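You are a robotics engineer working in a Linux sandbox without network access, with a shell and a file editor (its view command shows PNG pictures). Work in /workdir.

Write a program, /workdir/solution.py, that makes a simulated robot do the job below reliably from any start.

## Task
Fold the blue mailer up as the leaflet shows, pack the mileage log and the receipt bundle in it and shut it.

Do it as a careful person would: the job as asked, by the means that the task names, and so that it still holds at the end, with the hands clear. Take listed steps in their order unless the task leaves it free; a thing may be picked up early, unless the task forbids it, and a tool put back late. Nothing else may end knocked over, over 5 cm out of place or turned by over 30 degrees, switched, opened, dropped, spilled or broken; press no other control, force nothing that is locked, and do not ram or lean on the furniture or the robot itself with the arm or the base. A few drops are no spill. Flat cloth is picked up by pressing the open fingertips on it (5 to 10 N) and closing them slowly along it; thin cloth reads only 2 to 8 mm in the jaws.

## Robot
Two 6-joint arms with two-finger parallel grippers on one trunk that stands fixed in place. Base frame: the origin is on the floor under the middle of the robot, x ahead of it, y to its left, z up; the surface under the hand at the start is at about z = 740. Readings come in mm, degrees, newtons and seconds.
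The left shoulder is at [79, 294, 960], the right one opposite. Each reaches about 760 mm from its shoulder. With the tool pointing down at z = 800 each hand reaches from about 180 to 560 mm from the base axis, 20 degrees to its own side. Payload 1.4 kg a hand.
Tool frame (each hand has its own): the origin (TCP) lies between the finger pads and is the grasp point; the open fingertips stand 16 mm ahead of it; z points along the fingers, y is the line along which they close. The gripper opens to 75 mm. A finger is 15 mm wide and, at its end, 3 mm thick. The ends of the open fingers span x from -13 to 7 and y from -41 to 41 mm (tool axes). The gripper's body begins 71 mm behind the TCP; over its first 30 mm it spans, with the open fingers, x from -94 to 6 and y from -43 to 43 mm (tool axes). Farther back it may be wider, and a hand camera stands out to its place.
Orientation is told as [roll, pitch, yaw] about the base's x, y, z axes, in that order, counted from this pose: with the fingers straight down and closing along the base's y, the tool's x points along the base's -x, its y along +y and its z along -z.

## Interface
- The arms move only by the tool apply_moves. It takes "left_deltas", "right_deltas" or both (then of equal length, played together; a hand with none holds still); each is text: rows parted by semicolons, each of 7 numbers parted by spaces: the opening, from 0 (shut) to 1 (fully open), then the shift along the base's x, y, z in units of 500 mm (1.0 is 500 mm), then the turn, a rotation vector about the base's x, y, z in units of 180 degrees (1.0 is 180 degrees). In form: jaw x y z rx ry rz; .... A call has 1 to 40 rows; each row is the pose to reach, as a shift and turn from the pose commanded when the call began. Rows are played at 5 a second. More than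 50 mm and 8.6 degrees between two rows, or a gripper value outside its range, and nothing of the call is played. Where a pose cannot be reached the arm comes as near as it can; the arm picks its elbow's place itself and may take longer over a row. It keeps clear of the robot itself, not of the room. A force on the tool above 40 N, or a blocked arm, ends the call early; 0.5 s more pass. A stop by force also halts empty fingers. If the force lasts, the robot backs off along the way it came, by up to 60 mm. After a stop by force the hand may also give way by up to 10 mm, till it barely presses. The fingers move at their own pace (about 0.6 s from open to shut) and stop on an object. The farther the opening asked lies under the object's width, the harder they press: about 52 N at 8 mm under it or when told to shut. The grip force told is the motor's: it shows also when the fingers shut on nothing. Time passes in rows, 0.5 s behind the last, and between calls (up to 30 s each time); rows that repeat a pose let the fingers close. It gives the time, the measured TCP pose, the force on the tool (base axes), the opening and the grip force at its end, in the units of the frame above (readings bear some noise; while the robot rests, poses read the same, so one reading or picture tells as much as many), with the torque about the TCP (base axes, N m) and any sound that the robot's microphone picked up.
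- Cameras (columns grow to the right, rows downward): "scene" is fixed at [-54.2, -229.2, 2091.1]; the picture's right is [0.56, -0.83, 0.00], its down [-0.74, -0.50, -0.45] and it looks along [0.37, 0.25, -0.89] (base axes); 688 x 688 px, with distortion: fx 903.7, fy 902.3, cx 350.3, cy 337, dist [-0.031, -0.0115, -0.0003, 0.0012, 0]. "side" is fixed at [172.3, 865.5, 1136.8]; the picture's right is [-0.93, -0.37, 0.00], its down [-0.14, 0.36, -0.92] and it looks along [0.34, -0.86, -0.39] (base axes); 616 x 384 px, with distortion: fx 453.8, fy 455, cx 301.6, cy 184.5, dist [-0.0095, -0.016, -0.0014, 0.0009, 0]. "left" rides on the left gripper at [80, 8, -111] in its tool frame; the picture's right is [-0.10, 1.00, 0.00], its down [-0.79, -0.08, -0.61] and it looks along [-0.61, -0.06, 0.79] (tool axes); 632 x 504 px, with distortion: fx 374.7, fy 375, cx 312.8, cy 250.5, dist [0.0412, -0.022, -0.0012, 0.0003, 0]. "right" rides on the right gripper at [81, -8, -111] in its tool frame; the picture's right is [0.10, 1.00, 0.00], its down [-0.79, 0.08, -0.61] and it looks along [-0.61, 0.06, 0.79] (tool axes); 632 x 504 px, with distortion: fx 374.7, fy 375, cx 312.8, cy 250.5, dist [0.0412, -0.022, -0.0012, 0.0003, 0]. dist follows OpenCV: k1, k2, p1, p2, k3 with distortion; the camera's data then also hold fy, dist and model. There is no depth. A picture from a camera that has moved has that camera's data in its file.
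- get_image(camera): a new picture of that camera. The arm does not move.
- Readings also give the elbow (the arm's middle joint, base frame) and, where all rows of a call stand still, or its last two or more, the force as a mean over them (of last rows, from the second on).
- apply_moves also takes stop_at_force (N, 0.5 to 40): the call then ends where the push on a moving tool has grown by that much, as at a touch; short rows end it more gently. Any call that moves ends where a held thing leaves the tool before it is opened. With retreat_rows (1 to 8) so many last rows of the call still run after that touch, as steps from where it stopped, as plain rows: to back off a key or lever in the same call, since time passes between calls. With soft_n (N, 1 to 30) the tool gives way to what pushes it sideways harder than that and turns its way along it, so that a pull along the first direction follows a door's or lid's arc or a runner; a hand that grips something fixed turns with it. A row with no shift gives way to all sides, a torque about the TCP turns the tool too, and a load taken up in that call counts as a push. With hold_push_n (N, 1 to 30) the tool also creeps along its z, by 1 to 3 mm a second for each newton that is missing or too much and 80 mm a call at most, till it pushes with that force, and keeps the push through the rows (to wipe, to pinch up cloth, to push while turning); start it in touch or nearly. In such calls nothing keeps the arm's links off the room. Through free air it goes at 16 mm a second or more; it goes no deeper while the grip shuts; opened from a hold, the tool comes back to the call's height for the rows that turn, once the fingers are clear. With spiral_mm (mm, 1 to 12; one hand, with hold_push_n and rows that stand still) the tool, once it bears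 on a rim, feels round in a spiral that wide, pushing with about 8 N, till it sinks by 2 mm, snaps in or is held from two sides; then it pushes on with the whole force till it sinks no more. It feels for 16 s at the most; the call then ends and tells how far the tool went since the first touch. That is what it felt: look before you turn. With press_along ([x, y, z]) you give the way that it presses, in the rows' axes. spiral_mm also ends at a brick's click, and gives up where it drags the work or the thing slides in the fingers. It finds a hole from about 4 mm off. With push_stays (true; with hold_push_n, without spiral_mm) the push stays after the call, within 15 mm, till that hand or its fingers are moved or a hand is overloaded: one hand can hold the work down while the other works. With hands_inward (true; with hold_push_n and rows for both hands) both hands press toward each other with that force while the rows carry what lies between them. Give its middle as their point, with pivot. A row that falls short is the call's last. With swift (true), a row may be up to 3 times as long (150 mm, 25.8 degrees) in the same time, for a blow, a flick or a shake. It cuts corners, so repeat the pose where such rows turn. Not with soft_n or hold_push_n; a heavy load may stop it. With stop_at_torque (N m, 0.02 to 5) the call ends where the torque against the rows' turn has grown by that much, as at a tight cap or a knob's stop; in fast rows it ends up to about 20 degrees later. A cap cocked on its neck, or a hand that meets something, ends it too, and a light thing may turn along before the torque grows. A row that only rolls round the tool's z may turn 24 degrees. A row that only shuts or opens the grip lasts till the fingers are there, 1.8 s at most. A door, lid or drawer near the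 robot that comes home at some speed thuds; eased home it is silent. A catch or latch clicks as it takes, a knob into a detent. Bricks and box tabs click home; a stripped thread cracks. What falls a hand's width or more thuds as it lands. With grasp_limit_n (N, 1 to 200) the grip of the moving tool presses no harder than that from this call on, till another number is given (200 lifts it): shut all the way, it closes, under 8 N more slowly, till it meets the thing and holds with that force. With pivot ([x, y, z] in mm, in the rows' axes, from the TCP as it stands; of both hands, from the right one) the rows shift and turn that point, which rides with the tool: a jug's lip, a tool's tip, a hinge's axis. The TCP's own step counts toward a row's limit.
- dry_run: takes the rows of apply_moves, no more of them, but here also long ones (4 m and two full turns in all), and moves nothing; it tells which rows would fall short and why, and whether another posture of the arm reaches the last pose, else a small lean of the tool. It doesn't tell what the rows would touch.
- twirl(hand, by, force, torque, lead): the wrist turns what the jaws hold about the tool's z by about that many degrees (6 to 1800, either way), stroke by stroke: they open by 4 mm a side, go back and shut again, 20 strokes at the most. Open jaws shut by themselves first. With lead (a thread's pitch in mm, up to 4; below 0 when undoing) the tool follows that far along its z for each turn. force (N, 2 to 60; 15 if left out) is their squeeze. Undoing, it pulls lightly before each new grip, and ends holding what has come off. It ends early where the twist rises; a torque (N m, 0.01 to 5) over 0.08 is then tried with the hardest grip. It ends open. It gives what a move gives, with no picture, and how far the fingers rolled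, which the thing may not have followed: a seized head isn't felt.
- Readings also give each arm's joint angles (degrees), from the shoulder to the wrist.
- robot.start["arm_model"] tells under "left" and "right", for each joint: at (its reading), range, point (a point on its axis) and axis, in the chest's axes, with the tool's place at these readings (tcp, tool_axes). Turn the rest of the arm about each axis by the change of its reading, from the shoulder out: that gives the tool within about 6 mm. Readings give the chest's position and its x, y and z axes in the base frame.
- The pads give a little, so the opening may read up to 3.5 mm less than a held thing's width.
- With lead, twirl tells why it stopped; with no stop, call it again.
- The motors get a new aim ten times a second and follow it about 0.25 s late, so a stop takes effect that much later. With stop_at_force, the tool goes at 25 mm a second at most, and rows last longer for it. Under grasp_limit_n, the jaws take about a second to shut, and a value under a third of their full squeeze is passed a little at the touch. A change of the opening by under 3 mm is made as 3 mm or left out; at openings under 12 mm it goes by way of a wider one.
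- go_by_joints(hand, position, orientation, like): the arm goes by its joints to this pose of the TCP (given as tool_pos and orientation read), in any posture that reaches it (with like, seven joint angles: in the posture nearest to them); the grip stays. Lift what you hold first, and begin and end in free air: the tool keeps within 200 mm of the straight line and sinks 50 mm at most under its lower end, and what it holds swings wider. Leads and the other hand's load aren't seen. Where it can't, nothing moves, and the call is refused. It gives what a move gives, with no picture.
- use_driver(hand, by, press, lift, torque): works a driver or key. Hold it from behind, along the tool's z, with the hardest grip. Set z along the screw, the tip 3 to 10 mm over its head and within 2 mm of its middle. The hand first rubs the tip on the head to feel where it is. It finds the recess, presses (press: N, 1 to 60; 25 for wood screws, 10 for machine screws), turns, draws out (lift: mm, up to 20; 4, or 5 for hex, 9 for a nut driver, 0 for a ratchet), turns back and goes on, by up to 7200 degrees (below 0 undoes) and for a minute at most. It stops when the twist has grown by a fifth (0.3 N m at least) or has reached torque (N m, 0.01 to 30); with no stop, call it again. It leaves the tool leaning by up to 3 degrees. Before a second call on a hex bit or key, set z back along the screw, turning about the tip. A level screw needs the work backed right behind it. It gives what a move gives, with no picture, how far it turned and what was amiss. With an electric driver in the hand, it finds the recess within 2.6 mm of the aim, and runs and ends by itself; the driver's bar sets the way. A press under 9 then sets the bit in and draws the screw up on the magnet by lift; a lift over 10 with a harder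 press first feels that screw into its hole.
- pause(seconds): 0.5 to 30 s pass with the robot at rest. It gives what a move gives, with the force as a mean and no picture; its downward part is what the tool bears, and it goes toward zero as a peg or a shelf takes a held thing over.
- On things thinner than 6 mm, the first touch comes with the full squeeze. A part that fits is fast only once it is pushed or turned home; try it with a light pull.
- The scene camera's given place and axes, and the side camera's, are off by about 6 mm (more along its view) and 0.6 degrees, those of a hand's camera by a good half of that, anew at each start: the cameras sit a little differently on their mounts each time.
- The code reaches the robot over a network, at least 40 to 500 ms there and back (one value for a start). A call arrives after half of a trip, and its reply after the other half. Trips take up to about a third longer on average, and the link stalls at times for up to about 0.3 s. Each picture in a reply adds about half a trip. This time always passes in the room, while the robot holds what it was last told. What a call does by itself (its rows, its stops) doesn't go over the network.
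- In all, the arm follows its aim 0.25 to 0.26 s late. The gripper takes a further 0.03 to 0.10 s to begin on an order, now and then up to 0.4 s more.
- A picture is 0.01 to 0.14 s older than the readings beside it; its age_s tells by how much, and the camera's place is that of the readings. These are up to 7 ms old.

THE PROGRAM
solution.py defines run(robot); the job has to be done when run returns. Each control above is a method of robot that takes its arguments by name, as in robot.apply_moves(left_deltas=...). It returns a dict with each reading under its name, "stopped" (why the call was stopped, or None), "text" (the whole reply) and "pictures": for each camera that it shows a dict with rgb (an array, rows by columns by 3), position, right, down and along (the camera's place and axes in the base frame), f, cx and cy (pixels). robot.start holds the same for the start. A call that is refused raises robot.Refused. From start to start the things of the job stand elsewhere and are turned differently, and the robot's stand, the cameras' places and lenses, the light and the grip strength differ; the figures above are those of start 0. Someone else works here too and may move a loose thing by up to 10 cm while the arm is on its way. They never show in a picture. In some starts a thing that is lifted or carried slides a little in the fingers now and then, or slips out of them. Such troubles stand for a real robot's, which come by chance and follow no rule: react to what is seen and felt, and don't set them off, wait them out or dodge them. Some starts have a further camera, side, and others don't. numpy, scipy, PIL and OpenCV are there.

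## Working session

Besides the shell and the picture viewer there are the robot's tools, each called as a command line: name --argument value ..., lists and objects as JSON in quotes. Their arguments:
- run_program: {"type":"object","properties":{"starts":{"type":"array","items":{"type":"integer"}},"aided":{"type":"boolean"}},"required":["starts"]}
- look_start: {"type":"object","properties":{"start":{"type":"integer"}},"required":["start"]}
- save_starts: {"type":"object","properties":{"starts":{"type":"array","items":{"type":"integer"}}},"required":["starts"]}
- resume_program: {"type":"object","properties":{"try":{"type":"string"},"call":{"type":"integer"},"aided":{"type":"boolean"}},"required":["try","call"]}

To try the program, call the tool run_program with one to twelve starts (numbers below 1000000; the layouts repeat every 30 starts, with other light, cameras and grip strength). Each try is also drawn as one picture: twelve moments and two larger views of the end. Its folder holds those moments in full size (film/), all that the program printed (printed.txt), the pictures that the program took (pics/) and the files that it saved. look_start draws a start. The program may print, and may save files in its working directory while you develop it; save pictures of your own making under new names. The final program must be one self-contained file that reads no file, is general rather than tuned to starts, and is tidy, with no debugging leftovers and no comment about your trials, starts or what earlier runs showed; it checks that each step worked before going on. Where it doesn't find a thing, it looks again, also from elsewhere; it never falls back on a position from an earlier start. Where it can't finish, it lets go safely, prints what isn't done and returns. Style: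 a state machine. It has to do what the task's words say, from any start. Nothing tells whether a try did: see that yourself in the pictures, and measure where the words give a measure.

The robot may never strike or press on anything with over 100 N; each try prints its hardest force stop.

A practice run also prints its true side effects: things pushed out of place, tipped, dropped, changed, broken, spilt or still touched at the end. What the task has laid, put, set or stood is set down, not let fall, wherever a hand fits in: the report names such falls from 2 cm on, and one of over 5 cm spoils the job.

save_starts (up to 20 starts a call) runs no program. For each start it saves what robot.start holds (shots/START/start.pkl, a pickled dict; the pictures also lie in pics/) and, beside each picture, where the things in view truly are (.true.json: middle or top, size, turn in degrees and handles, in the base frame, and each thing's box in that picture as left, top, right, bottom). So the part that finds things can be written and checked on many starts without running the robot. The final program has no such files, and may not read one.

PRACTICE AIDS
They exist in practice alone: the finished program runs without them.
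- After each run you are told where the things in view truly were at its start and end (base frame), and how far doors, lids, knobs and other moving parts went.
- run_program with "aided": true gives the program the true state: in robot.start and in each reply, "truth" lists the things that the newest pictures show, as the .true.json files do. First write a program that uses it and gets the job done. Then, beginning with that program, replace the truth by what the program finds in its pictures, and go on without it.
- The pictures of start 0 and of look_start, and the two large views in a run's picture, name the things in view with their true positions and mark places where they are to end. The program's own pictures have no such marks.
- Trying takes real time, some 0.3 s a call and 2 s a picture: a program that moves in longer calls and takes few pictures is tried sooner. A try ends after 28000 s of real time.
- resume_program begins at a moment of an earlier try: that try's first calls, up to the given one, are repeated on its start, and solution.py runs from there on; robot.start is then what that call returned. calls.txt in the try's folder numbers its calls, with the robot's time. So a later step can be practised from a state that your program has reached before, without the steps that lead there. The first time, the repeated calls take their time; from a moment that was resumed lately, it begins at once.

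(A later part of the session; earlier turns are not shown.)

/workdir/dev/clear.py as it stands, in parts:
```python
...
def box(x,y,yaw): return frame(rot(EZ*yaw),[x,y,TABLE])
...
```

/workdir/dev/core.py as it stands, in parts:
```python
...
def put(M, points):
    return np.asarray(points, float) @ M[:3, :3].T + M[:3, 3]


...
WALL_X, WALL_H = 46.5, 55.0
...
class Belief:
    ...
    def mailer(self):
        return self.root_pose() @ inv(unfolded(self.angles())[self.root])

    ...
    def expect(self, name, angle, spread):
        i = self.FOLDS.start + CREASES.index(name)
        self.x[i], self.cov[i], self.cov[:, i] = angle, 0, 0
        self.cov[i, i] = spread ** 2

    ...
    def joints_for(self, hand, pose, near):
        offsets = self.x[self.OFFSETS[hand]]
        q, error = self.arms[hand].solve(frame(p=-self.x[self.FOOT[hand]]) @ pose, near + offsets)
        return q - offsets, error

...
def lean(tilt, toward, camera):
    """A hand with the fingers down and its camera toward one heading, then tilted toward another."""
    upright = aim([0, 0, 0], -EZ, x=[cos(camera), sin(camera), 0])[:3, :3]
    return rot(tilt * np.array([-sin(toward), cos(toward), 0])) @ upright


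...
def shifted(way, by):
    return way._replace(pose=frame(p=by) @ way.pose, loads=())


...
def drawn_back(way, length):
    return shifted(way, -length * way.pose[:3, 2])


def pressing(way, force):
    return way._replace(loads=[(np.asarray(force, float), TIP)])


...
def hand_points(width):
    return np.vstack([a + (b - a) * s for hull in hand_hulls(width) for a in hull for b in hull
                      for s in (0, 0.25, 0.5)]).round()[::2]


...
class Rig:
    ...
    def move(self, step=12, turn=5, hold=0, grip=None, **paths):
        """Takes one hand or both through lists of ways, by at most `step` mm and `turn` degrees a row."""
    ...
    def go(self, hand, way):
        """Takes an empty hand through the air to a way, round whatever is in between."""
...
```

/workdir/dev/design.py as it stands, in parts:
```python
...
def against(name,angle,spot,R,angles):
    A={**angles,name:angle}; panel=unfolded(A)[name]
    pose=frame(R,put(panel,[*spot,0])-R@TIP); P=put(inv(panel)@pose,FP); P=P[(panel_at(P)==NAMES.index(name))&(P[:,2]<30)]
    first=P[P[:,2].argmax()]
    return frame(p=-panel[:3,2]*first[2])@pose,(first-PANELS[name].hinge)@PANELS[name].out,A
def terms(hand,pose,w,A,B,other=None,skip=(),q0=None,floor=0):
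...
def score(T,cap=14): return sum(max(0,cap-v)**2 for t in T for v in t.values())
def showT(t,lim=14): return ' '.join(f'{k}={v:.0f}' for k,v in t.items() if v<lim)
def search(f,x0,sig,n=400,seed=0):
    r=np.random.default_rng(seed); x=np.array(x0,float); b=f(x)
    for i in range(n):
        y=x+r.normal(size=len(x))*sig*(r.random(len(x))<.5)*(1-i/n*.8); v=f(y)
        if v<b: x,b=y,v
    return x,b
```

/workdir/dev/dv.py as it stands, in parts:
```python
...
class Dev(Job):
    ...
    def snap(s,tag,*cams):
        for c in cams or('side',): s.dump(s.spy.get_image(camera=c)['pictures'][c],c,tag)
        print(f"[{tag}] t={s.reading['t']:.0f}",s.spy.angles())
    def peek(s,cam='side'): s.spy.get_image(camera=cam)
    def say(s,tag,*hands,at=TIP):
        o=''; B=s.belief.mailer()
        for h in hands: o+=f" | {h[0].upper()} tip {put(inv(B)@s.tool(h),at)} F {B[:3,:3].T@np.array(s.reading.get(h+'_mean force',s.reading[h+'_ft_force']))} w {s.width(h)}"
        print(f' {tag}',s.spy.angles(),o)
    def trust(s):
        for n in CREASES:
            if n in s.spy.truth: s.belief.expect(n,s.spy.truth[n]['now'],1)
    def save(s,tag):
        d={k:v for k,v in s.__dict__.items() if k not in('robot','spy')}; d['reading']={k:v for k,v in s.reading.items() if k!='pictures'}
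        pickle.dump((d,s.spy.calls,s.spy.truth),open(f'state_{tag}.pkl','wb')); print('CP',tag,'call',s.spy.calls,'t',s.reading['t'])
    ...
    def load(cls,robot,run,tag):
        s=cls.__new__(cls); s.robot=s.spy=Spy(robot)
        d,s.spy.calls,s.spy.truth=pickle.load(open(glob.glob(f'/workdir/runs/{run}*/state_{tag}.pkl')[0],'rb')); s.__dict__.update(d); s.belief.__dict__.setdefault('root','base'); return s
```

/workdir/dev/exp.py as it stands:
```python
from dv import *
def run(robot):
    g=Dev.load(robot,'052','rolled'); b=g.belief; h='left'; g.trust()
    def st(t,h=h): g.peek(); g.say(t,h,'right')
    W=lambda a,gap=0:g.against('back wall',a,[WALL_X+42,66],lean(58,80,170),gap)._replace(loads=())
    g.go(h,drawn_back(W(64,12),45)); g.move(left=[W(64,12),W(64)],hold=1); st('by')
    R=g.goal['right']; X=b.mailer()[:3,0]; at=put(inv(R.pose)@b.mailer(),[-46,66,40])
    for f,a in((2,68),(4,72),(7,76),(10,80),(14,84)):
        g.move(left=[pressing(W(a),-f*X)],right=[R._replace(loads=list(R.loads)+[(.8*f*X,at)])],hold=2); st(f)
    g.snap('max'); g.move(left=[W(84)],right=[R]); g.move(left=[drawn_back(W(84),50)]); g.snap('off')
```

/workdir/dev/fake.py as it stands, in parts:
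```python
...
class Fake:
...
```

```bash
cd /workdir; cat dev/fake.py dev/design.py dev/clear.py dev/sheet.py lg; cat dev/mk.py solution.py
```

```text
"""kinematic dry run of exp.run: python3 fake.py [start]"""
import dv,os,sys,core,numpy as np,pickle,time
from core import *
import clear
N=int(sys.argv[1]) if len(sys.argv)>1 else 27
class Fake:
    class Refused(Exception): pass
    start=pickle.load(open(f'/workdir/shots/{N}/start.pkl','rb'))
import json
TR={t['name']:t for f in __import__('glob').glob(f'/workdir/shots/{N}/pics/*.true.json') for t in json.load(open(f))['things']}
def play(s,rows,grip):
    for h,part in rows.items():
        prev=s.told[h]
        for pose,w,q in part:
            d=apart(prev,pose); prev=pose
            if d[0]>49 or d[1]>8.5: print('BIG ROW',d)
            if clear.margin(h,q)<2: print('LIMIT',h,q.round())
            if hand_gap(pose,w,TRUNK)<20: print('TRUNK',h,pose[:3,3])
        s.told[h],s.told_width[h],s.told_joints[h]=part[-1]
    if s.holder: s.belief.put_root(s.tool(s.holder)@s.held)
    s.reading['t']+=len(part)*.2+.8
def rep(s,tag,*a,**k):
    B=inv(s.belief.mailer()); o=f'{tag} t={s.reading["t"]:.0f}'
    for h in HANDS:
        w=s.goal[h]
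        if norm((B@w.pose)[:3,3])<260: o+=f"  {h[0].upper()} {put(B@w.pose,TIP)} q{s.told_joints[h].round().astype(int)}"+clear.show('',B@w.pose,w.width,s.belief.angles(),5)
    print(o,'gap %.0f'%clear.handgap(s.told['left'],s.told_width['left'],s.told['right'],s.told_width['right']))
D=dv.Dev; D.play=play; D.snap=D.say=rep; D.peek=D.save=D.trust=lambda *a,**k:None; D.picture=lambda *a,**k:None
D.look=lambda *a,**k:(np.ones(len(NAMES))*20,np.ones(len(NAMES))*20)
D.tool=lambda s,h:s.goal[h].pose if hasattr(s,'goal') else s.read_pose(h); D.joints=lambda s,h:s.told_joints[h] if hasattr(s,'told_joints') else Rig.joints(s,h)
D.width=lambda s,h:max(2.,s.told_width[h]) if hasattr(s,'told_width') else 75
D.tip_on_mailer=lambda s,h:put(inv(s.belief.mailer())@s.tool(h),TIP)-[0,0,3*(abs(put(inv(s.belief.mailer())@s.tool(h),TIP)[1])>74)]
Belief.see_mailer=lambda *a,**k:(np.ones(len(NAMES)),np.ones(len(NAMES))); Belief.see_fingertips=lambda *a:None; Belief.camera=lambda *a:None
m=TR['blue mailer']; core.find_blank=lambda *a:(flat(*m['centre'][:2],m['yaw']+90),1)
dv.FAKE=True
import exp; exp.FAKE=True; t=time.time(); exp.run(Fake()); print('cpu',round(time.time()-t,1))
from clear import *
from scipy.optimize import minimize
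FP=finger_points(0)
def against(name,angle,spot,R,angles):
    A={**angles,name:angle}; panel=unfolded(A)[name]
    pose=frame(R,put(panel,[*spot,0])-R@TIP); P=put(inv(panel)@pose,FP); P=P[(panel_at(P)==NAMES.index(name))&(P[:,2]<30)]
    first=P[P[:,2].argmax()]
    return frame(p=-panel[:3,2]*first[2])@pose,(first-PANELS[name].hinge)@PANELS[name].out,A
def terms(hand,pose,w,A,B,other=None,skip=(),q0=None,floor=0):
    t={}
    P=put(inv(pose),card(A)); D=np.array([(P@e[:,:3].T+e[:,3]).max(1) for e in planes(round(w))])-1.5
    for k,n in enumerate(NAMES):
        d=D[:,CK==k]; t[short(n)+str(k)]=(d[2:] if n in skip else d).min()
    W=put(B@pose,hand_points(round(w))); t['table']=W[:,2].min()-TABLE-floor; t['trunk']=beamgap(W)-32
    t['tray']=np.maximum(W[:,1]+35,W[:,2]-TABLE-30).min()
    q,e=ik(hand,B@pose,q0); t['lim']=margin(hand,q)*2-4-e*5
    if other is not None: t['hand']=handgap(pose,w,*other)-24
    return t,q
def score(T,cap=14): return sum(max(0,cap-v)**2 for t in T for v in t.values())
def showT(t,lim=14): return ' '.join(f'{k}={v:.0f}' for k,v in t.items() if v<lim)
def search(f,x0,sig,n=400,seed=0):
    r=np.random.default_rng(seed); x=np.array(x0,float); b=f(x)
    for i in range(n):
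        y=x+r.normal(size=len(x))*sig*(r.random(len(x))<.5)*(1-i/n*.8); v=f(y)
        if v<b: x,b=y,v
    return x,b
from core import *
from scipy.spatial import ConvexHull
import pickle,functools
np.set_printoptions(precision=1,suppress=True,linewidth=200)
def short(n): return ''.join(w[0] for w in n.split())
def card_samples(step=5):
    g=np.stack(np.meshgrid(np.arange(-102,242,step),np.arange(-200,201,step)),-1).reshape(-1,2).astype(float)
    k=panel_at(g); P=np.c_[g[k!=255],np.full((k!=255).sum(),1.5)]
    return np.r_[k[k!=255],EDGE_PANEL],np.vstack([P,EDGE_PLACE])
CK,CP=card_samples()
def card(angles):
    po=unfolded(angles); S=np.array([po[n] for n in NAMES])[CK]
    return np.einsum('nij,nj->ni',S[:,:3,:3],CP)+S[:,:3,3]
@functools.cache
def planes(w): return [np.unique(ConvexHull(h).equations.round(4),axis=0) for h in hand_hulls(w)]
def gaps(pose,w,angles):
    P=put(inv(pose),card(angles)); D=np.array([(P@e[:,:3].T+e[:,3]).max(1) for e in planes(round(w))])-1.5
    out={n:(D[:,CK==k].min(),'ffbmc'[D[:,CK==k].min(1).argmin()]) for k,n in enumerate(NAMES)}

    return out
def show(tag,pose,w,angles,lim=12):
    g=gaps(pose,w,angles); return f"{tag}: "+' '.join(f"{short(n)}={d:.0f}{c}" for n,(d,c) in g.items() if d<lim)
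S=pickle.load(open('/workdir/shots/27/start.pkl','rb')); chest=np.array(S['chest position']).round()
ARMS={h:Arm(S['arm_model'][h],chest) for h in HANDS}
def ik(h,pose,q=None):
    a=ARMS[h]
    if q is None: q=a.solve(aim([300,SIDE[h]*200,900],-EZ,x=-EX),a.at)[0]
    q,e=a.solve(pose,q); return q,e
def box(x,y,yaw): return frame(rot(EZ*yaw),[x,y,TABLE])
def draw(items,angles,size=330):
    """items: list of (pose,w)"""
    tiles=[]
    for R in (np.array([[0,-1,0],[-1,0,0]]),np.array([[1,0,0],[0,0,-1]]),np.array([[0,-1,0],[0,0,-1]])):
        im=np.full((size,size,3),255,np.uint8); k=size/460; o=np.array([size/2,size*.6 if R[1,0] else size*.85])
        f=lambda P:(P@R.T*k+o).astype(np.int32)
        po=unfolded(angles)
        for n in NAMES: cv2.polylines(im,[f(put(po[n],np.c_[PANELS[n].outline,0*PANELS[n].outline[:,0]+1.5]))],True,(200,80,0),1,cv2.LINE_AA)
        for (pose,w),c in zip(items,((0,0,200),(0,130,0),(0,0,0))):
            for h in hand_hulls(w): cv2.polylines(im,[cv2.convexHull(f(put(pose,h)))],True,c,1,cv2.LINE_AA)
        tiles.append(im)
    return np.hstack(tiles)
def lean(tilt,az,cam):
    """tool leaning by tilt toward azimuth az (0 = +X, 90 = +Y), camera toward azimuth cam"""
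    return rot(tilt*np.array([-sin(az),cos(az),0]))@aim([0,0,0],-EZ,x=[cos(cam),sin(cam),0])[:3,:3]
def at(p,R,a=TIP): return frame(R,np.array(p,float)-R@a)

def hull_points(w,step=12):
    out=[]
    for h in hand_hulls(w):
        c=ConvexHull(h)
        for t in c.simplices:
            for i,j in((0,1),(1,2),(2,0)):
                a,b=h[t[i]],h[t[j]]; n=max(1,int(norm(b-a)/step)); out+=[a+(b-a)*k/n for k in range(n+1)]
    return np.unique(np.round(out),axis=0)
hull_points=functools.cache(hull_points)
def handgap(A,wa,B,wb):
    g=1e9
    for (P,w),(Q,v) in(((A,wa),(B,wb)),((B,wb),(A,wa))):
        X=put(inv(Q)@P,hull_points(round(w))); g=min(g,min((X@e[:,:3].T+e[:,3]).max(1).min() for e in planes(round(v))))
    return g
def beamgap(P):
    d=np.c_[P[:,0]-160,np.abs(P[:,2]-820)-30]; return np.where((d>0).all(1),norm(d,axis=1),d.max(1)).min()
def margin(h,q): l=ARMS[h].limits; return np.minimum(q-l[:,0],l[:,1]-q).min()
def ikbest(h,pose):
    a=ARMS[h]; best=None
    for cam in(180,100,260):
        q0=a.solve(aim([300,SIDE[h]*200,900],-EZ,x=[cos(cam),sin(cam),0]),a.at)[0]; q,e=a.solve(pose,q0)
        if best is None or e<best[1]-.01: best=(q,e)
        if e<.1: break
    return best
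def report(tag,B,angles,lim=15,**hands):
    """hands: name=(pose in the box frame, width)"""
    o=f'{tag}'
    for h,(P,w) in hands.items():
        q,e=ikbest(h,B@P); bg=beamgap(put(B@P,hull_points(round(w))))
        o+=f" |{h[0].upper()} q{q.round().astype(int)}"+(f' ERR{e:.0f}' if e>.5 else '')+(f' beam{bg:.0f}' if bg<30 else '')+show('',P,w,angles,lim).replace('T=','t=')
    if len(hands)==2: o+=f" |gap {handgap(*hands['left'],*hands['right']):.0f}"
    C=put(B,card(angles)); print(o+f" |card x{C[:,0].min():.0f}..{C[:,0].max():.0f} z{C[:,2].min():.0f}")
import sys,glob,pickle,cv2,numpy as np,os
def sheet(run,cams=None,sel=None,cols=3,w=632,out='/workdir/pics/v.png',crop=True):
    sys.path.insert(0,'/workdir/dev'); from lib import camT,proj,ap,inv
    ims=[]
    for f in sorted(glob.glob(run+'/snap_*.pkl')):
        n=int(os.path.basename(f).split('_')[1]); 
        if sel and not(sel[0]<=n<=sel[1]): continue
        p=pickle.load(open(f,'rb'))
        if cams and p['cam'] not in cams: continue
        im=np.ascontiguousarray(p['rgb'][...,::-1]); h=int(w*.8)
        if p['cam'] in('left','right'): im=cv2.resize(im[::-1,::-1],(w,h),interpolation=cv2.INTER_AREA)
        else:
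            c=np.array(p['truth']['blue mailer']['centre'])+[0,0,40] if 'blue mailer' in p['truth'] else np.array([320,130,780.])
            Pc=ap(inv(camT(p)),c); u=proj(p,Pc); half=230*p['f']/Pc[2]; k=w/2/half
            im=cv2.warpAffine(im,np.array([[k,0,w/2-k*u[0]],[0,k,h/2-k*u[1]]]),(w,h),flags=cv2.INTER_CUBIC)
        im=np.ascontiguousarray(im)
        im=(255*(im/255.)**.8).astype(np.uint8)
        cv2.putText(im,f"{n} {p['cam']} {p['tag']}",(4,18),0,.55,(0,0,0),3);cv2.putText(im,f"{n} {p['cam']} {p['tag']}",(4,18),0,.55,(0,255,255),1)
        ims.append(im)
    while len(ims)%cols: ims.append(ims[0]*0)
    cv2.imwrite(out,np.vstack([np.hstack(ims[i:i+cols]) for i in range(0,len(ims),cols)]))
if __name__=='__main__':
    import argparse; a=argparse.ArgumentParser(); a.add_argument('-r',default=None); a.add_argument('-c',default=''); a.add_argument('-s',type=int,nargs=2); a.add_argument('-n',type=int,default=3); a.add_argument('-w',type=int,default=500)
    a=a.parse_args(); run=sorted(glob.glob('/workdir/runs/'+(a.r or '')+'*'))[-1]; print(run)
    sheet(run,a.c.split(',') if a.c else None,a.s,a.n,a.w)
#!/bin/bash
d=$(ls -d /workdir/runs/* | tail -1); echo $d; cat $d/log.txt
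import glob
src=''.join(open(f).read() for f in sorted(glob.glob('/workdir/src/[a-z]_*.py')))
open('/workdir/dev/core.py','w').write(src)
import sys; sys.path.insert(0,'/workdir/dev')
import exp
def run(robot):
    import io, contextlib, traceback
    with open('log.txt','w') as f, contextlib.redirect_stdout(f):
        try: exp.run(robot)
        except Exception: print(traceback.format_exc()[-700:])
```

```bash
cd /workdir; ls pics | head -50; ls runs/052_start27 | head -30; cat runs/052_start27/log.txt; cat runs/053_start27/log.txt; python3 - <<'E'
import json
for t in json.load(open('/workdir/shots/27/pics/000_scene.true.json'))['things']: print(t)
E
```

```text
avg.png
leaf.png
sheet0.png
sheet12.png
sheet18.png
sheet24.png
sheet6.png
v.png
calls.txt
film
film.png
log.txt
pics
printed.txt
snap_058_side.pkl
snap_059_left.pkl
snap_060_side.pkl
snap_061_side.pkl
snap_062_left.pkl
snap_063_right.pkl
solution.py
state_free.pkl
state_rolled.pkl
 over box [354.0, 154.0, 741.0] -1 tilt 0 fw=89 bw=64 lfe=89 lbe=89 low=90 lwt=74 liw=105 rbe=-6  | L tip [-6.4 76.8 72. ] F [-0.9  0.1 -0.3] w 0.0
   miss [ 0.4  1.2 -0. ] 42.1
 on box [354.0, 154.0, 741.0] -1 tilt 0 fw=89 bw=64 lfe=89 lbe=89 low=90 lwt=78 liw=102 rbe=-6  | L tip [-5.5 76.9 61.5] F [-1.7 -0.5  2. ] w 0.0
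   miss [-0.5  1.1 -3.5] 41.8
   >> 302.7 ['heard: click']
 8 box [354.0, 154.0, 741.0] -1 tilt 0 fw=90 bw=64 lfe=89 lbe=89 low=90 lwt=82 liw=97 rbe=-6  | L tip [-6.2 76.9 59.9] F [ 0.6 -0.4  8.7] w 0.0
   miss [ 0.2  1.1 -1.9] 41.4
 16 box [354.0, 154.0, 741.0] -1 tilt 0 fw=90 bw=64 lfe=89 lbe=89 low=90 lwt=92 liw=87 rbe=-6  | L tip [-7.6 76.6 57.4] F [ 0.9  0.  15.4] w 0.0
   miss [1.6 1.4 0.6] 41.7
 24 box [354.0, 154.0, 741.0] -1 tilt 0 fw=90 bw=64 lfe=89 lbe=89 low=90 lwt=92 liw=87 rbe=-6  | L tip [-11.5  76.6  55.6] F [ 0.9  0.2 21.4] w 0.0
   miss [5.5 1.4 2.4] 42.3
[off] t=309 box [354.0, 154.0, 741.0] -1 tilt 0 fw=90 bw=64 lfe=89 lbe=89 low=90 lwt=92 liw=87 rbe=-6
CP rolled call 176 t 309.2
[free] t=311 box [354.0, 154.0, 741.0] -1 tilt 0 fw=90 bw=64 lfe=89 lbe=89 low=90 lwt=92 liw=87 rbe=-6
[free] t=313 box [354.0, 154.0, 741.0] -1 tilt 0 fw=90 lfe=89 lbe=89 low=90 lwt=92 liw=87 rbe=-6
CP free call 182 t 313.3
  look 52 scene 73/104 at [348.6 156.1 741.5] -0 tilt 0 fw=90 bw=80 lfe=84 lbe=72 low=39 rbe=-6 | TRUE box [354.0, 154.0, 741.0] -1 tilt 0 fw=89 bw=79 lfe=77 liw=1 rbe=-6
CP nudged call 143 t 272.7
 shut box [355.0, 154.0, 741.0] -1 tilt 0 fw=89 bw=71 lfe=90 lbe=90 low=90 lwt=-2 liw=-1 rbe=-6  | L tip [-31.9  79.7  34.9] F [-7.7  1.2 15.8] w 5.4
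   miss [  4.9   0.1 -12.9] 23.0
CP shut call 149 t 288.2
   >> 291.7 ['stops so far: 1, the hardest at 41 N', 'stopped in row 7 (left hand): the force on the tool passed its limit at 41 N (the readings are from after the stop); the commanded pose is now the mea']
", line 1073, in seat_tab
    self.move(step=4, hold=2, **{hand: [thrusting(raised(self.goal[hand], -10), 20)]})
    ~~~~~~~~~^^^^^^^^^^^^^^^^^^^^^^^^^^^^^^^^^^^^^^^^^^^^^^^^^^^^^^^^^^^^^^^^^^^^^^^^^
  File "/workdir/dev/core.py", line 710, in move
    self.play({hand: rows[hand][first:first + 40] for hand in paths}, grip)
    ~~~~~~~~~^^^^^^^^^^^^^^^^^^^^^^^^^^^^^^^^^^^^^^^^^^^^^^^^^^^^^^^^^^^^^^
  File "/workdir/dev/core.py", line 734, in play
    raise Trouble(f'a move was cut short: {stopped}')
core.Trouble: a move was cut short: stopped in row 7 (left hand): the force on the tool passed its limit at 41 N (the readings are from after the stop); the commanded pose is now the measured one

{'name': 'blue mailer', 'centre': [377.0, 93.0, 741.0], 'size': [166.0, 93.0, 3.0], 'yaw': -98.0, 'tilt': 0, 'foot_top_z': [740.0, 743.0], 'box': [405, 321, 466, 414]}
{'name': 'mileage log', 'centre': [536.0, -284.0, 752.0], 'size': [112.0, 52.0, 16.0], 'yaw': -127.0, 'tilt': 0, 'foot_top_z': [744.0, 760.0], 'box': [275, 128, 332, 200]}
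{'name': 'blue mailer inside', 'top': [381.0, 93.0, 743.0], 'size': [122.0, 66.0], 'yaw': -98.0}
{'name': 'receipt bundle', 'centre': [461.0, -219.0, 752.0], 'size': [100.0, 50.0, 16.0], 'yaw': -136.0, 'tilt': 0, 'foot_top_z': [744.0, 760.0], 'box': [325, 160, 382, 225]}
{'name': 'blue mailer front wall', 'centre': [304.0, 103.0, 741.0], 'moves': 'turns', 'axis': [0.13, 0.99, 0.0], 'pivot': [331.0, 99.0, 741.0], 'now': 0.0, 'shut_open': [90.0, 0.0], 'box': [464, 366, 499, 410]}
{'name': 'blue mailer right front ear', 'centre': [292.0, 4.0, 741.0], 'handles': [[294.0, -11.0, 741.0]], 'moves': 'turns', 'axis': [-0.99, 0.13, 0.0], 'pivot': [293.0, 24.0, 741.0], 'now': -0.0, 'shut_open': [90.0, 0.0]}
{'name': 'blue mailer right outer wall', 'centre': [362.0, -17.0, 741.0], 'moves': 'turns', 'axis': [-0.99, 0.13, 0.0], 'pivot': [366.0, 11.0, 741.0], 'now': -0.0, 'shut_open': [90.0, 0.0]}
{'name': 'blue mailer left front ear', 'centre': [319.0, 202.0, 741.0], 'handles': [[324.0, 216.0, 741.0]], 'moves': 'turns', 'axis': [0.99, -0.13, 0.0], 'pivot': [314.0, 182.0, 741.0], 'now': -0.0, 'shut_open': [90.0, 0.0], 'box': [468, 408, 498, 435]}
{'name': 'blue mailer back wall', 'centre': [451.0, 83.0, 741.0], 'moves': 'turns', 'axis': [-0.13, -0.99, 0.0], 'pivot': [423.0, 87.0, 741.0], 'now': -0.0, 'shut_open': [90.0, 0.0], 'box': [371, 317, 410, 414]}
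{'name': 'blue mailer left outer wall', 'centre': [392.0, 203.0, 741.0], 'moves': 'turns', 'axis': [0.99, -0.13, 0.0], 'pivot': [388.0, 176.0, 741.0], 'now': -0.0, 'shut_open': [90.0, 0.0], 'box': [410, 411, 469, 448]}
{'name': 'blue mailer right wall top', 'centre': [358.0, -47.0, 741.0], 'moves': 'turns', 'axis': [-0.99, 0.13, 0.0], 'pivot': [359.0, -44.0, 741.0], 'now': -0.0, 'shut_open': [90.0, 0.0], 'box': [404, 276, 456, 281]}
{'name': 'blue mailer right back ear', 'centre': [436.0, -15.0, 741.0], 'handles': [[430.0, -29.0, 741.0]], 'moves': 'turns', 'axis': [-0.99, 0.13, 0.0], 'pivot': [441.0, 4.0, 741.0], 'now': 0.0, 'shut_open': [90.0, 0.0], 'box': [373, 292, 399, 318]}
{'name': 'blue mailer left wall top', 'centre': [396.0, 234.0, 741.0], 'moves': 'turns', 'axis': [0.99, -0.13, 0.0], 'pivot': [396.0, 230.0, 741.0], 'now': -0.0, 'shut_open': [90.0, 0.0], 'box': [413, 445, 467, 451]}
{'name': 'blue mailer right inner wall', 'centre': [354.0, -77.0, 741.0], 'handles': [[352.0, -96.0, 741.0]], 'moves': 'turns', 'axis': [-0.99, 0.13, 0.0], 'pivot': [358.0, -51.0, 741.0], 'now': -0.0, 'shut_open': [90.0, 0.0], 'box': [404, 245, 456, 279]}
{'name': 'blue mailer left back ear', 'centre': [462.0, 183.0, 741.0], 'handles': [[461.0, 197.0, 741.0]], 'moves': 'turns', 'axis': [0.99, -0.13, 0.0], 'pivot': [462.0, 162.0, 741.0], 'now': 0.0, 'shut_open': [90.0, 0.0], 'box': [378, 411, 409, 438]}
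{'name': 'blue mailer left inner wall', 'centre': [400.0, 264.0, 741.0], 'handles': [[403.0, 283.0, 741.0]], 'moves': 'turns', 'axis': [0.99, -0.13, 0.0], 'pivot': [397.0, 237.0, 741.0], 'now': -0.0, 'shut_open': [90.0, 0.0], 'box': [414, 449, 467, 485]}
```

View /workdir/start0/pics/000_scene.png

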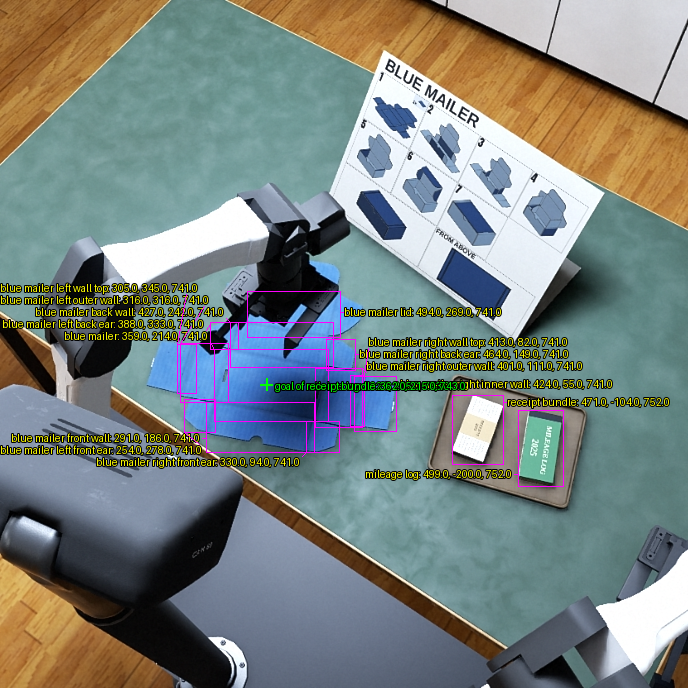

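View /workdir/pics/leaf.png

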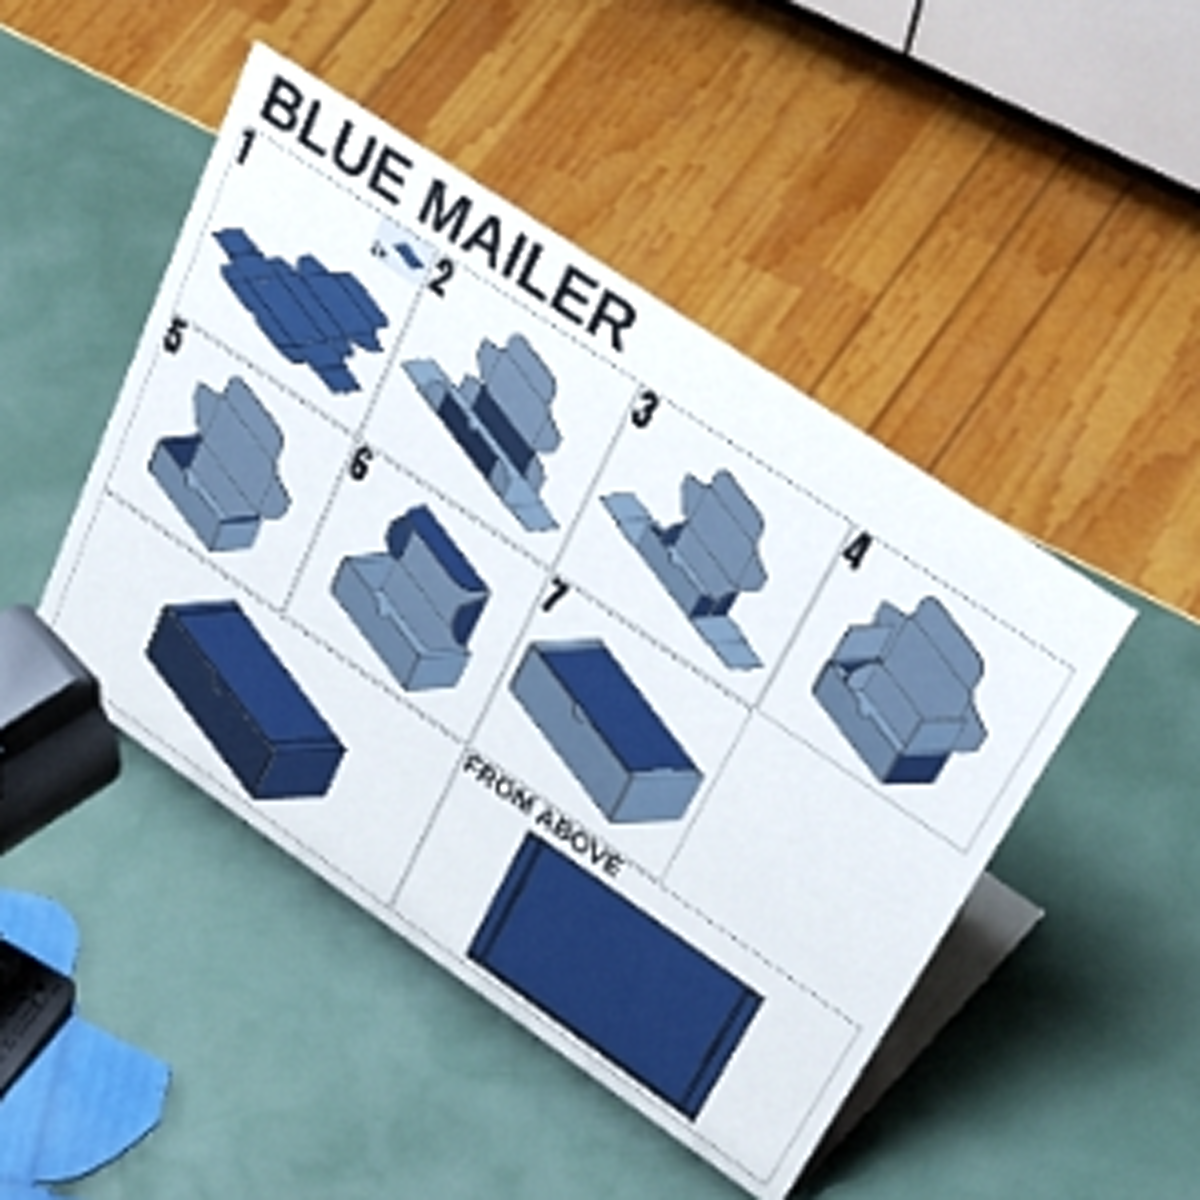

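```bash
cd /workdir; python3 dev/sheet.py -r 052 -n 3 -w 500; python3 - <<'E'
import pickle
p=pickle.load(open('/workdir/runs/052_start27/snap_063_right.pkl','rb'))
for k,t in p['truth'].items():
    if 'now' in t: print(k,t['now'],t['shut_open'],t.get('handles'))
E
```

```text
/workdir/runs/052_start27
front wall 89.5 [90.0, 0.0] None
right front ear 0.0 [90.0, 0.0] [[305.0, 40.0, 764.0]]
right outer wall 0.7 [90.0, 0.0] None
left front ear 89.4 [90.0, 0.0] [[343.0, 234.0, 764.0]]
back wall 64.4 [90.0, 0.0] None
left outer wall 89.5 [90.0, 0.0] None
right wall top -0.0 [90.0, 0.0] None
right back ear -6.3 [90.0, 0.0] [[411.0, 38.0, 760.0]]
left wall top 91.9 [90.0, 0.0] None
right inner wall -0.0 [90.0, 0.0] [[350.0, -37.0, 743.0]]
left back ear 89.1 [90.0, 0.0] [[381.0, 234.0, 776.0]]
left inner wall 87.3 [90.0, 0.0] [[356.0, 230.0, 750.0]]
left lid wing -0.0 [90.0, 0.0] [[450.0, 262.0, 839.0]]
lid -1.1 [90.0, 0.0] None
right lid wing 0.0 [90.0, 0.0] [[492.0, -52.0, 879.0]]
tuck flap -0.0 [90.0, 0.0] [[366.0, -35.0, 1156.0]]
```

View /workdir/pics/v.png

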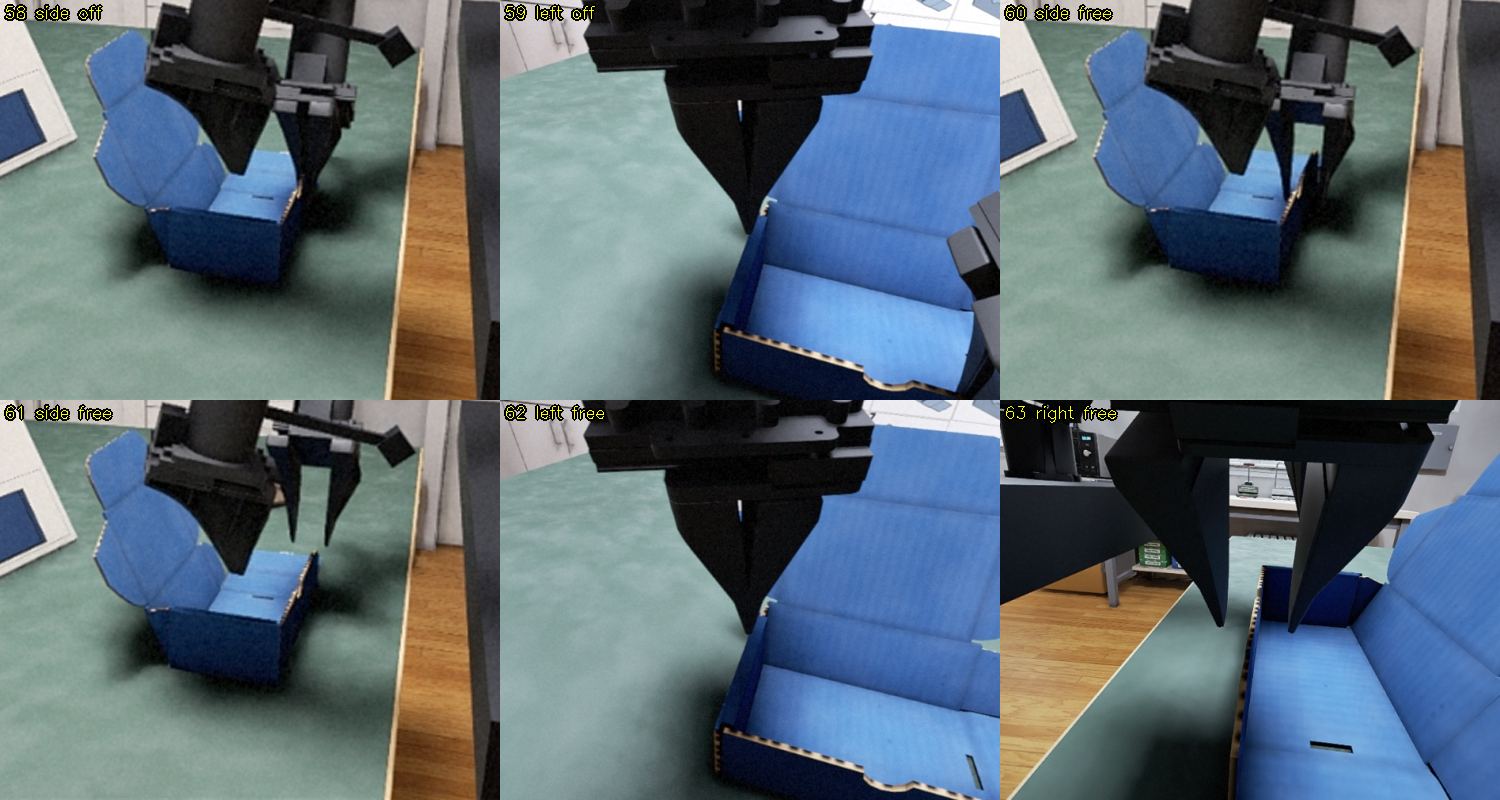

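```bash
cd /workdir/dev; cat opt.py | head -40; cat > o1.py <<'E'
from design import *
A0={'front wall':90,'left front ear':90,'left back ear':90,'left outer wall':90,'left wall top':90,'left inner wall':90}
B=box(354,154,0)
def ev(x,pr=False):
    T=[]
    for a in (64,76,90):
        pose,lever,A=against('back wall',a,[WALL_X+42,x[3]],lean(*x[:3]),A0)
        t,q=terms('left',pose,0,A,B,skip=('back wall',)); t['lever']=(lever-30)*1.5
        for k in list(t):
            if k.startswith(('lbe','low','lwt','liw','l3')): t[k]+=8
        T.append(t)
        if pr: print(a,showT(t),q.round(),lever)
    return score(T)+max(0,x[3]-66)**2*5
for x0 in ([62,70,160,64],[70,85,170,64]):
    x,b=search(ev,x0,[5,8,12,3],200); print(x,b); ev(x,True)
E
time python3 o1.py
```

```text
import numpy as np,time
def cma(f,x0,sig,n=60,lam=20,seed=0,tmax=250):
    rng=np.random.default_rng(seed); x=np.array(x0,float); sig=np.array(sig,float); C=np.eye(len(x)); s=1; best=(f(x),x.copy()); mu=lam//3; w=np.log(mu+.5)-np.log(np.arange(1,mu+1)); w/=w.sum(); t=time.time()
    for it in range(n):
        Z=rng.multivariate_normal(np.zeros(len(x)),C,lam); X=x+s*Z*sig; F=np.array([f(v) for v in X]); o=np.argsort(F)[:mu]
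        if F[o[0]]<best[0]: best=(F[o[0]],X[o[0]].copy())
        x=w@X[o]; C=.85*C+.15*(Z[o].T*w)@Z[o]
        if time.time()-t>tmax: break
    return best
[ 48.4  63.9 190.1  47.6] 423.29016393001086
64 l3=8 tf4=11 lbe6=12 llw7=0 lim=10 [-3. 71. 56. 81. 49. -4.] 43.35473123905807
76 l3=11 lbe6=14 llw7=4 lim=13 [-3. 69. 61. 79. 49. -4.] 41.73779608358146
90 l3=14 llw7=7 [-3. 66. 66. 77. 49. -4.] 42.995458864836905
[ 79.   94.7 168.   67.7] 381.1948766101168
64 lbe6=8 llw7=7 table=7 [-14.  71.  74.  75.  15. -58.] 44.86713706505398
76 lbe6=8 llw7=7 table=12 [-15.  69.  78.  75.  15. -59.] 46.835341211730835
90 lbe6=9 llw7=7 low8=6 lwt9=12 liw10=11 [-15.  67.  82.  74.  15. -60.] 48.858925694712255
real	0m5.800s
user	0m5.947s
sys	0m0.036s
```

```bash
cd /workdir/dev; sed -i 's/lean(58,80,170)/lean(77,88,168)/' exp.py; python3 mk.py; python3 fake.py
```

```text
Traceback (most recent call last):
  File "/workdir/dev/fake.py", line 36, in <module>
    import exp; exp.FAKE=True; t=time.time(); exp.run(Fake()); print('cpu',round(time.time()-t,1))
                                              ~~~~~~~^^^^^^^^
  File "/workdir/dev/exp.py", line 6, in run
    g.go(h,drawn_back(W(64,12),45)); g.move(left=[W(64,12),W(64)],hold=1); st('by')
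    ~~~~^^^^^^^^^^^^^^^^^^^^^^^^^^^
  File "/workdir/dev/core.py", line 783, in go
    raise Trouble(f'the {hand} hand finds no clear way to {way.pose[:3, 3].round()}')
core.Trouble: the left hand finds no clear way to [437. 281. 783.]
```

```bash
cd /workdir/dev; cat > exp.py <<'E'
from dv import *
def run(robot):
    g=Dev.load(robot,'052','rolled'); b=g.belief; h='left'; g.trust()
    for n,a in (('back wall',64),('lid',0),('left outer wall',90),('left wall top',90),('left inner wall',90),('left back ear',90),('left front ear',90)): b.expect(n,a,1)
    def st(t,h=h): g.peek(); g.say(t,h,'right')
    W=lambda a,gap=0:g.against('back wall',a,[WALL_X+42,66],lean(77,88,168),gap)._replace(loads=())
    g.move(left=[shifted(g.goal[h],[0,90,30])]); g.go(h,drawn_back(W(64,12),45)); g.move(left=[W(64,12),W(64)],hold=1); st('by')
    R=g.goal['right']; X=b.mailer()[:3,0]; at=put(inv(R.pose)@b.mailer(),[-46,66,40])
    for f,a in((2,68),(4,72),(7,76),(10,80),(14,84)):
        g.move(left=[pressing(W(a),-f*X)],right=[R._replace(loads=list(R.loads)+[(.8*f*X,at)])],hold=2); st(f)
    g.snap('max'); g.move(left=[W(84)],right=[R]); g.move(left=[drawn_back(W(84),50)]); g.snap('off'); g.save('pushed')
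E
python3 fake.py
```

```text
Traceback (most recent call last):
  File "/workdir/dev/fake.py", line 36, in <module>
    import exp; exp.FAKE=True; t=time.time(); exp.run(Fake()); print('cpu',round(time.time()-t,1))
                                              ~~~~~~~^^^^^^^^
  File "/workdir/dev/exp.py", line 7, in run
    g.move(left=[shifted(g.goal[h],[0,90,30])]); g.go(h,drawn_back(W(64,12),45)); g.move(left=[W(64,12),W(64)],hold=1); st('by')
                                                 ~~~~^^^^^^^^^^^^^^^^^^^^^^^^^^^
  File "/workdir/dev/core.py", line 783, in go
    raise Trouble(f'the {hand} hand finds no clear way to {way.pose[:3, 3].round()}')
core.Trouble: the left hand finds no clear way to [437. 281. 783.]
```

```bash
cd /workdir/dev; cat > /tmp/d.py <<'E'
import sys; sys.path.insert(0,'/workdir/dev'); sys.argv=['x']
src=open('/workdir/dev/fake.py').read().replace("import exp; exp.FAKE=True; t=time.time(); exp.run(Fake()); print('cpu',round(time.time()-t,1))","")
exec(src)
g=dv.Dev.load(Fake(),'052','rolled'); b=g.belief
for n,a in (('back wall',64),('lid',0),('left outer wall',90),('left wall top',90),('left inner wall',90),('left back ear',90),('left front ear',90)): b.expect(n,a,1)
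W=lambda a,gap=0:g.against('back wall',a,[WALL_X+42,66],lean(77,88,168),gap)._replace(loads=())
for w in (drawn_back(W(64,12),45),W(64,12),W(64),W(84)):
    q,e=b.joints_for('left',w.pose,g.told_joints['left']); print(q,e,g.arms['left'].limits.T, put(w.pose,hand_points(0))[:,2].min())
E
python3 /tmp/d.py
```

```text
[-17.4  86.1  40.5  86.2  25.8 -68.1] 99.69122652753482 [[-148.  -88.    2.  -88.    2. -118.]
 [ 173.  118.  175.   88.  178.  118.]] 754.1095688406775
[-11.9  78.8  59.2  86.2  21.4 -59.3] 7.874813215083493 [[-148.  -88.    2.  -88.    2. -118.]
 [ 173.  118.  175.   88.  178.  118.]] 743.9863516938499
[-12.3  75.7  65.   85.9  21.7 -60. ] 0.003958027886628448 [[-148.  -88.    2.  -88.    2. -118.]
 [ 173.  118.  175.   88.  178.  118.]] 749.246861574797
[-12.8  71.6  72.3  83.6  22.1 -60.9] 0.0006643954891569392 [[-148.  -88.    2.  -88.    2. -118.]
 [ 173.  118.  175.   88.  178.  118.]] 756.9769782153521
```

```bash
cd /workdir/dev; sed -i 's/lean(77,88,168)/lean(77,98,168)/; s/drawn_back(W(64,12),45)/drawn_back(W(64,8),30)/; s/W(64,12)/W(64,8)/; s/drawn_back(W(84),50)/drawn_back(W(84),35)/' exp.py; python3 fake.py
```

```text
by t=319  L [76.4 66.  33.7] q[-14  63  88  55  16 -48]: bw=2f lbe=-0f  R [-44.6 -44.5  19.2] q[ 54  44 100  14  74 -28]: fw=-3f gap 91
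2 t=320  L [73.8 66.  35.8] q[-14  63  89  57  17 -48]: bw=-0f lbe=-3f llw=3f  R [-44.6 -44.5  19.2] q[ 54  44 100  13  75 -28]: fw=-3f gap 84
4 t=322  L [71.1 66.  37.7] q[-14  62  90  58  19 -48]: bw=-2f lbe=-4f llw=1f  R [-44.6 -44.5  19.2] q[ 53  44 100  12  77 -27]: fw=-3f gap 83
7 t=324  L [68.2 66.  39.4] q[-14  62  92  60  20 -48]: bw=-3f l=4f lbe=-4f llw=-2f  R [-44.6 -44.5  19.2] q[ 52  43 100  10  80 -26]: fw=-3f gap 82
10 t=325  L [65.1 66.  40.9] q[-14  62  93  62  22 -49]: bw=-4f l=2f lbe=-4f llw=-4f low=4f  R [-44.6 -44.5  19.2] q[ 51  43  99   8  82 -26]: fw=-3f gap 82
14 t=327  L [61.8 66.  42.1] q[-14  62  95  65  24 -49]: bw=-3f l=0f lbe=-4f llw=-5f low=1f  R [-44.6 -44.5  19.2] q[ 50  43  99   6  86 -24]: fw=-3f gap 79
max t=327  L [61.8 66.  42.1] q[-14  62  95  65  24 -49]: bw=-3f l=0f lbe=-4f llw=-5f low=1f  R [-44.6 -44.5  19.2] q[ 50  43  99   6  86 -24]: fw=-3f gap 79
off t=331  L [57.1 99.8 50. ] q[-20  63  85  73  20 -64]:   R [-44.6 -44.5  19.2] q[ 54  44 100  14  74 -28]: fw=-3f gap 98
cpu 0.4
```

resume_program --try "052_start27" --call 176 --aided true

```text
start 27: the program ran to its end; ended at 331 s after 18 calls; force stops 0; side effects: records box front is still touched; picture: runs/054_start27/film.png
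truly, at the start (base frame, mm): blue mailer middle [377.0, 93.0, 741.0], turned -98.0 degrees; mileage log middle [536.0, -284.0, 752.0], turned -127.0 degrees; blue mailer inside top [381.0, 93.0, 743.0], turned -98.0 degrees; receipt bundle middle [461.0, -219.0, 752.0], turned -136.0 degrees; blue mailer front wall middle [304.0, 103.0, 741.0], turned to 0.0 degrees (shut 90.0, open 0.0); blue mailer right front ear middle [292.0, 4.0, 741.0], turned to -0.0 degrees (shut 90.0, open 0.0); blue mailer right outer wall middle [362.0, -17.0, 741.0], turned to -0.0 degrees (shut 90.0, open 0.0); blue mailer left front ear middle [319.0, 202.0, 741.0], turned to -0.0 degrees (shut 90.0, open 0.0); blue mailer back wall middle [451.0, 83.0, 741.0], turned to -0.0 degrees (shut 90.0, open 0.0); blue mailer left outer wall middle [392.0, 203.0, 741.0], turned to -0.0 degrees (shut 90.0, open 0.0); blue mailer right wall top middle [358.0, -47.0, 741.0], turned to -0.0 degrees (shut 90.0, open 0.0); blue mailer right back ear middle [436.0, -15.0, 741.0], turned to 0.0 degrees (shut 90.0, open 0.0); blue mailer left wall top middle [396.0, 234.0, 741.0], turned to -0.0 degrees (shut 90.0, open 0.0); blue mailer right inner wall middle [354.0, -77.0, 741.0], turned to -0.0 degrees (shut 90.0, open 0.0); blue mailer left back ear middle [462.0, 183.0, 741.0], turned to 0.0 degrees (shut 90.0, open 0.0); blue mailer left inner wall middle [400.0, 264.0, 741.0], turned to -0.0 degrees (shut 90.0, open 0.0)
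truly, at the end (base frame, mm): blue mailer middle [352.0, 154.0, 743.0], turned -90.0 degrees; mileage log middle [536.0, -284.0, 752.0], turned -127.0 degrees; blue mailer inside top [356.0, 154.0, 745.0], turned -90.0 degrees; receipt bundle middle [461.0, -219.0, 752.0], turned -136.0 degrees; blue mailer left back ear middle [387.0, 234.0, 776.0], turned to 89.2 degrees (shut 90.0, open 0.0); blue mailer right front ear middle [305.0, 54.0, 767.0], turned to 0.0 degrees (shut 90.0, open 0.0); blue mailer left lid wing middle [430.0, 245.0, 839.0], turned to -0.0 degrees (shut 90.0, open 0.0); blue mailer front wall middle [305.0, 153.0, 769.0], turned to 91.1 degrees (shut 90.0, open 0.0); blue mailer left wall top middle [350.0, 234.0, 798.0], turned to 88.0 degrees (shut 90.0, open 0.0); blue mailer left outer wall middle [351.0, 237.0, 771.0], turned to 89.4 degrees (shut 90.0, open 0.0); blue mailer left inner wall middle [351.0, 230.0, 772.0], turned to 91.3 degrees (shut 90.0, open 0.0); blue mailer right outer wall middle [352.0, 43.0, 743.0], turned to 0.7 degrees (shut 90.0, open 0.0); blue mailer left front ear middle [325.0, 234.0, 768.0], turned to 89.4 degrees (shut 90.0, open 0.0); blue mailer right wall top middle [352.0, 12.0, 744.0], turned to -0.0 degrees (shut 90.0, open 0.0); blue mailer right back ear middle [409.0, 54.0, 768.0], turned to -6.3 degrees (shut 90.0, open 0.0); blue mailer back wall middle [407.0, 154.0, 771.0], turned to 69.9 degrees (shut 90.0, open 0.0)
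truly, parts that move: blue mailer front wall turns from 90 (shut) to 0 (open) degrees: 0 at the start, 0 to 91.4 on the way, 91.1 at the end; blue mailer right front ear turns from 90 (shut) to 0 (open) degrees: -0 at the start, -0 to -0 on the way, 0 at the end; blue mailer right outer wall turns from 90 (shut) to 0 (open) degrees: -0 at the start, -0 to 0.7 on the way, 0.7 at the end; blue mailer left front ear turns from 90 (shut) to 0 (open) degrees: -0 at the start, -0 to 89.8 on the way, 89.4 at the end; blue mailer back wall turns from 90 (shut) to 0 (open) degrees: -0 at the start, -0 to 70 on the way, 69.9 at the end; blue mailer left outer wall turns from 90 (shut) to 0 (open) degrees: -0 at the start, -0 to 90.4 on the way, 89.4 at the end; blue mailer right wall top turns from 90 (shut) to 0 (open) degrees: -0 at the start, -0 to -0 on the way, -0 at the end; blue mailer right back ear turns from 90 (shut) to 0 (open) degrees: 0 at the start, -6.3 to 0 on the way, -6.3 at the end
```

```bash
cd /workdir; ./lg; python3 dev/sheet.py -c side -n 2 -w 450
```

```text
/workdir/runs/054_start27
 by box [354.0, 154.0, 741.0] -1 tilt 0 fw=90 bw=64 lfe=89 lbe=89 low=90 lwt=92 liw=87  | L tip [74.9 66.  30.2] F [ 1.   1.1 -0.7] w 0.0 | R tip [-47.  -46.6  17. ] F [-1.1 -1.2  5.4] w 2.2
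 2 box [354.0, 154.0, 742.0] -1 tilt 0 fw=90 bw=65 lfe=89 lbe=89 low=90 lwt=92 liw=87  | L tip [71.9 65.3 31.8] F [ 1.3  0.1 -1. ] w 0.0 | R tip [-45.3 -47.5  17.2] F [-1.3  1.1  4.3] w 2.2
 4 box [354.0, 154.0, 743.0] -1 tilt 1 fw=91 bw=66 lfe=89 lbe=89 low=90 lwt=92 liw=87  | L tip [69.6 65.6 33.7] F [ 3.3  0.4 -1.1] w 0.0 | R tip [-44.4 -47.2  17.3] F [-4.2 -1.6  4.5] w 2.2
 7 box [353.0, 155.0, 743.0] 0 tilt 1 fw=91 bw=68 lfe=89 lbe=89 low=90 lwt=92 liw=88  | L tip [66.2 67.3 33.3] F [ 6.5  1.  -1.5] w 0.0 | R tip [-43.9 -47.5  17.1] F [-6.5 -1.8  4.3] w 2.4
 10 box [351.0, 156.0, 743.0] 2 tilt 1 fw=91 bw=69 lfe=89 lbe=89 low=90 lwt=91 liw=89  | L tip [60.7 69.8 32.8] F [ 7.9 -0.  -1.2] w 0.0 | R tip [-43.4 -47.7  17.1] F [-9.1 -3.1  6.4] w 2.7
 14 box [349.0, 156.0, 742.0] 3 tilt 1 fw=91 bw=70 lfe=89 lbe=89 low=90 lwt=90 liw=90  | L tip [55.  70.5 31.9] F [11.8  2.5 -0.7] w 0.0 | R tip [-42.2 -48.6  17.1] F [-11.4  -1.4   6.7] w 3.0
[max] t=327 box [349.0, 156.0, 742.0] 3 tilt 1 fw=91 bw=70 lfe=89 lbe=89 low=90 lwt=90 liw=90
[off] t=331 box [352.0, 154.0, 743.0] 0 tilt 2 fw=91 bw=70 lfe=89 lbe=89 low=89 lwt=88 liw=91 rbe=-6
CP pushed call 194 t 330.9
/workdir/runs/054_start27
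```

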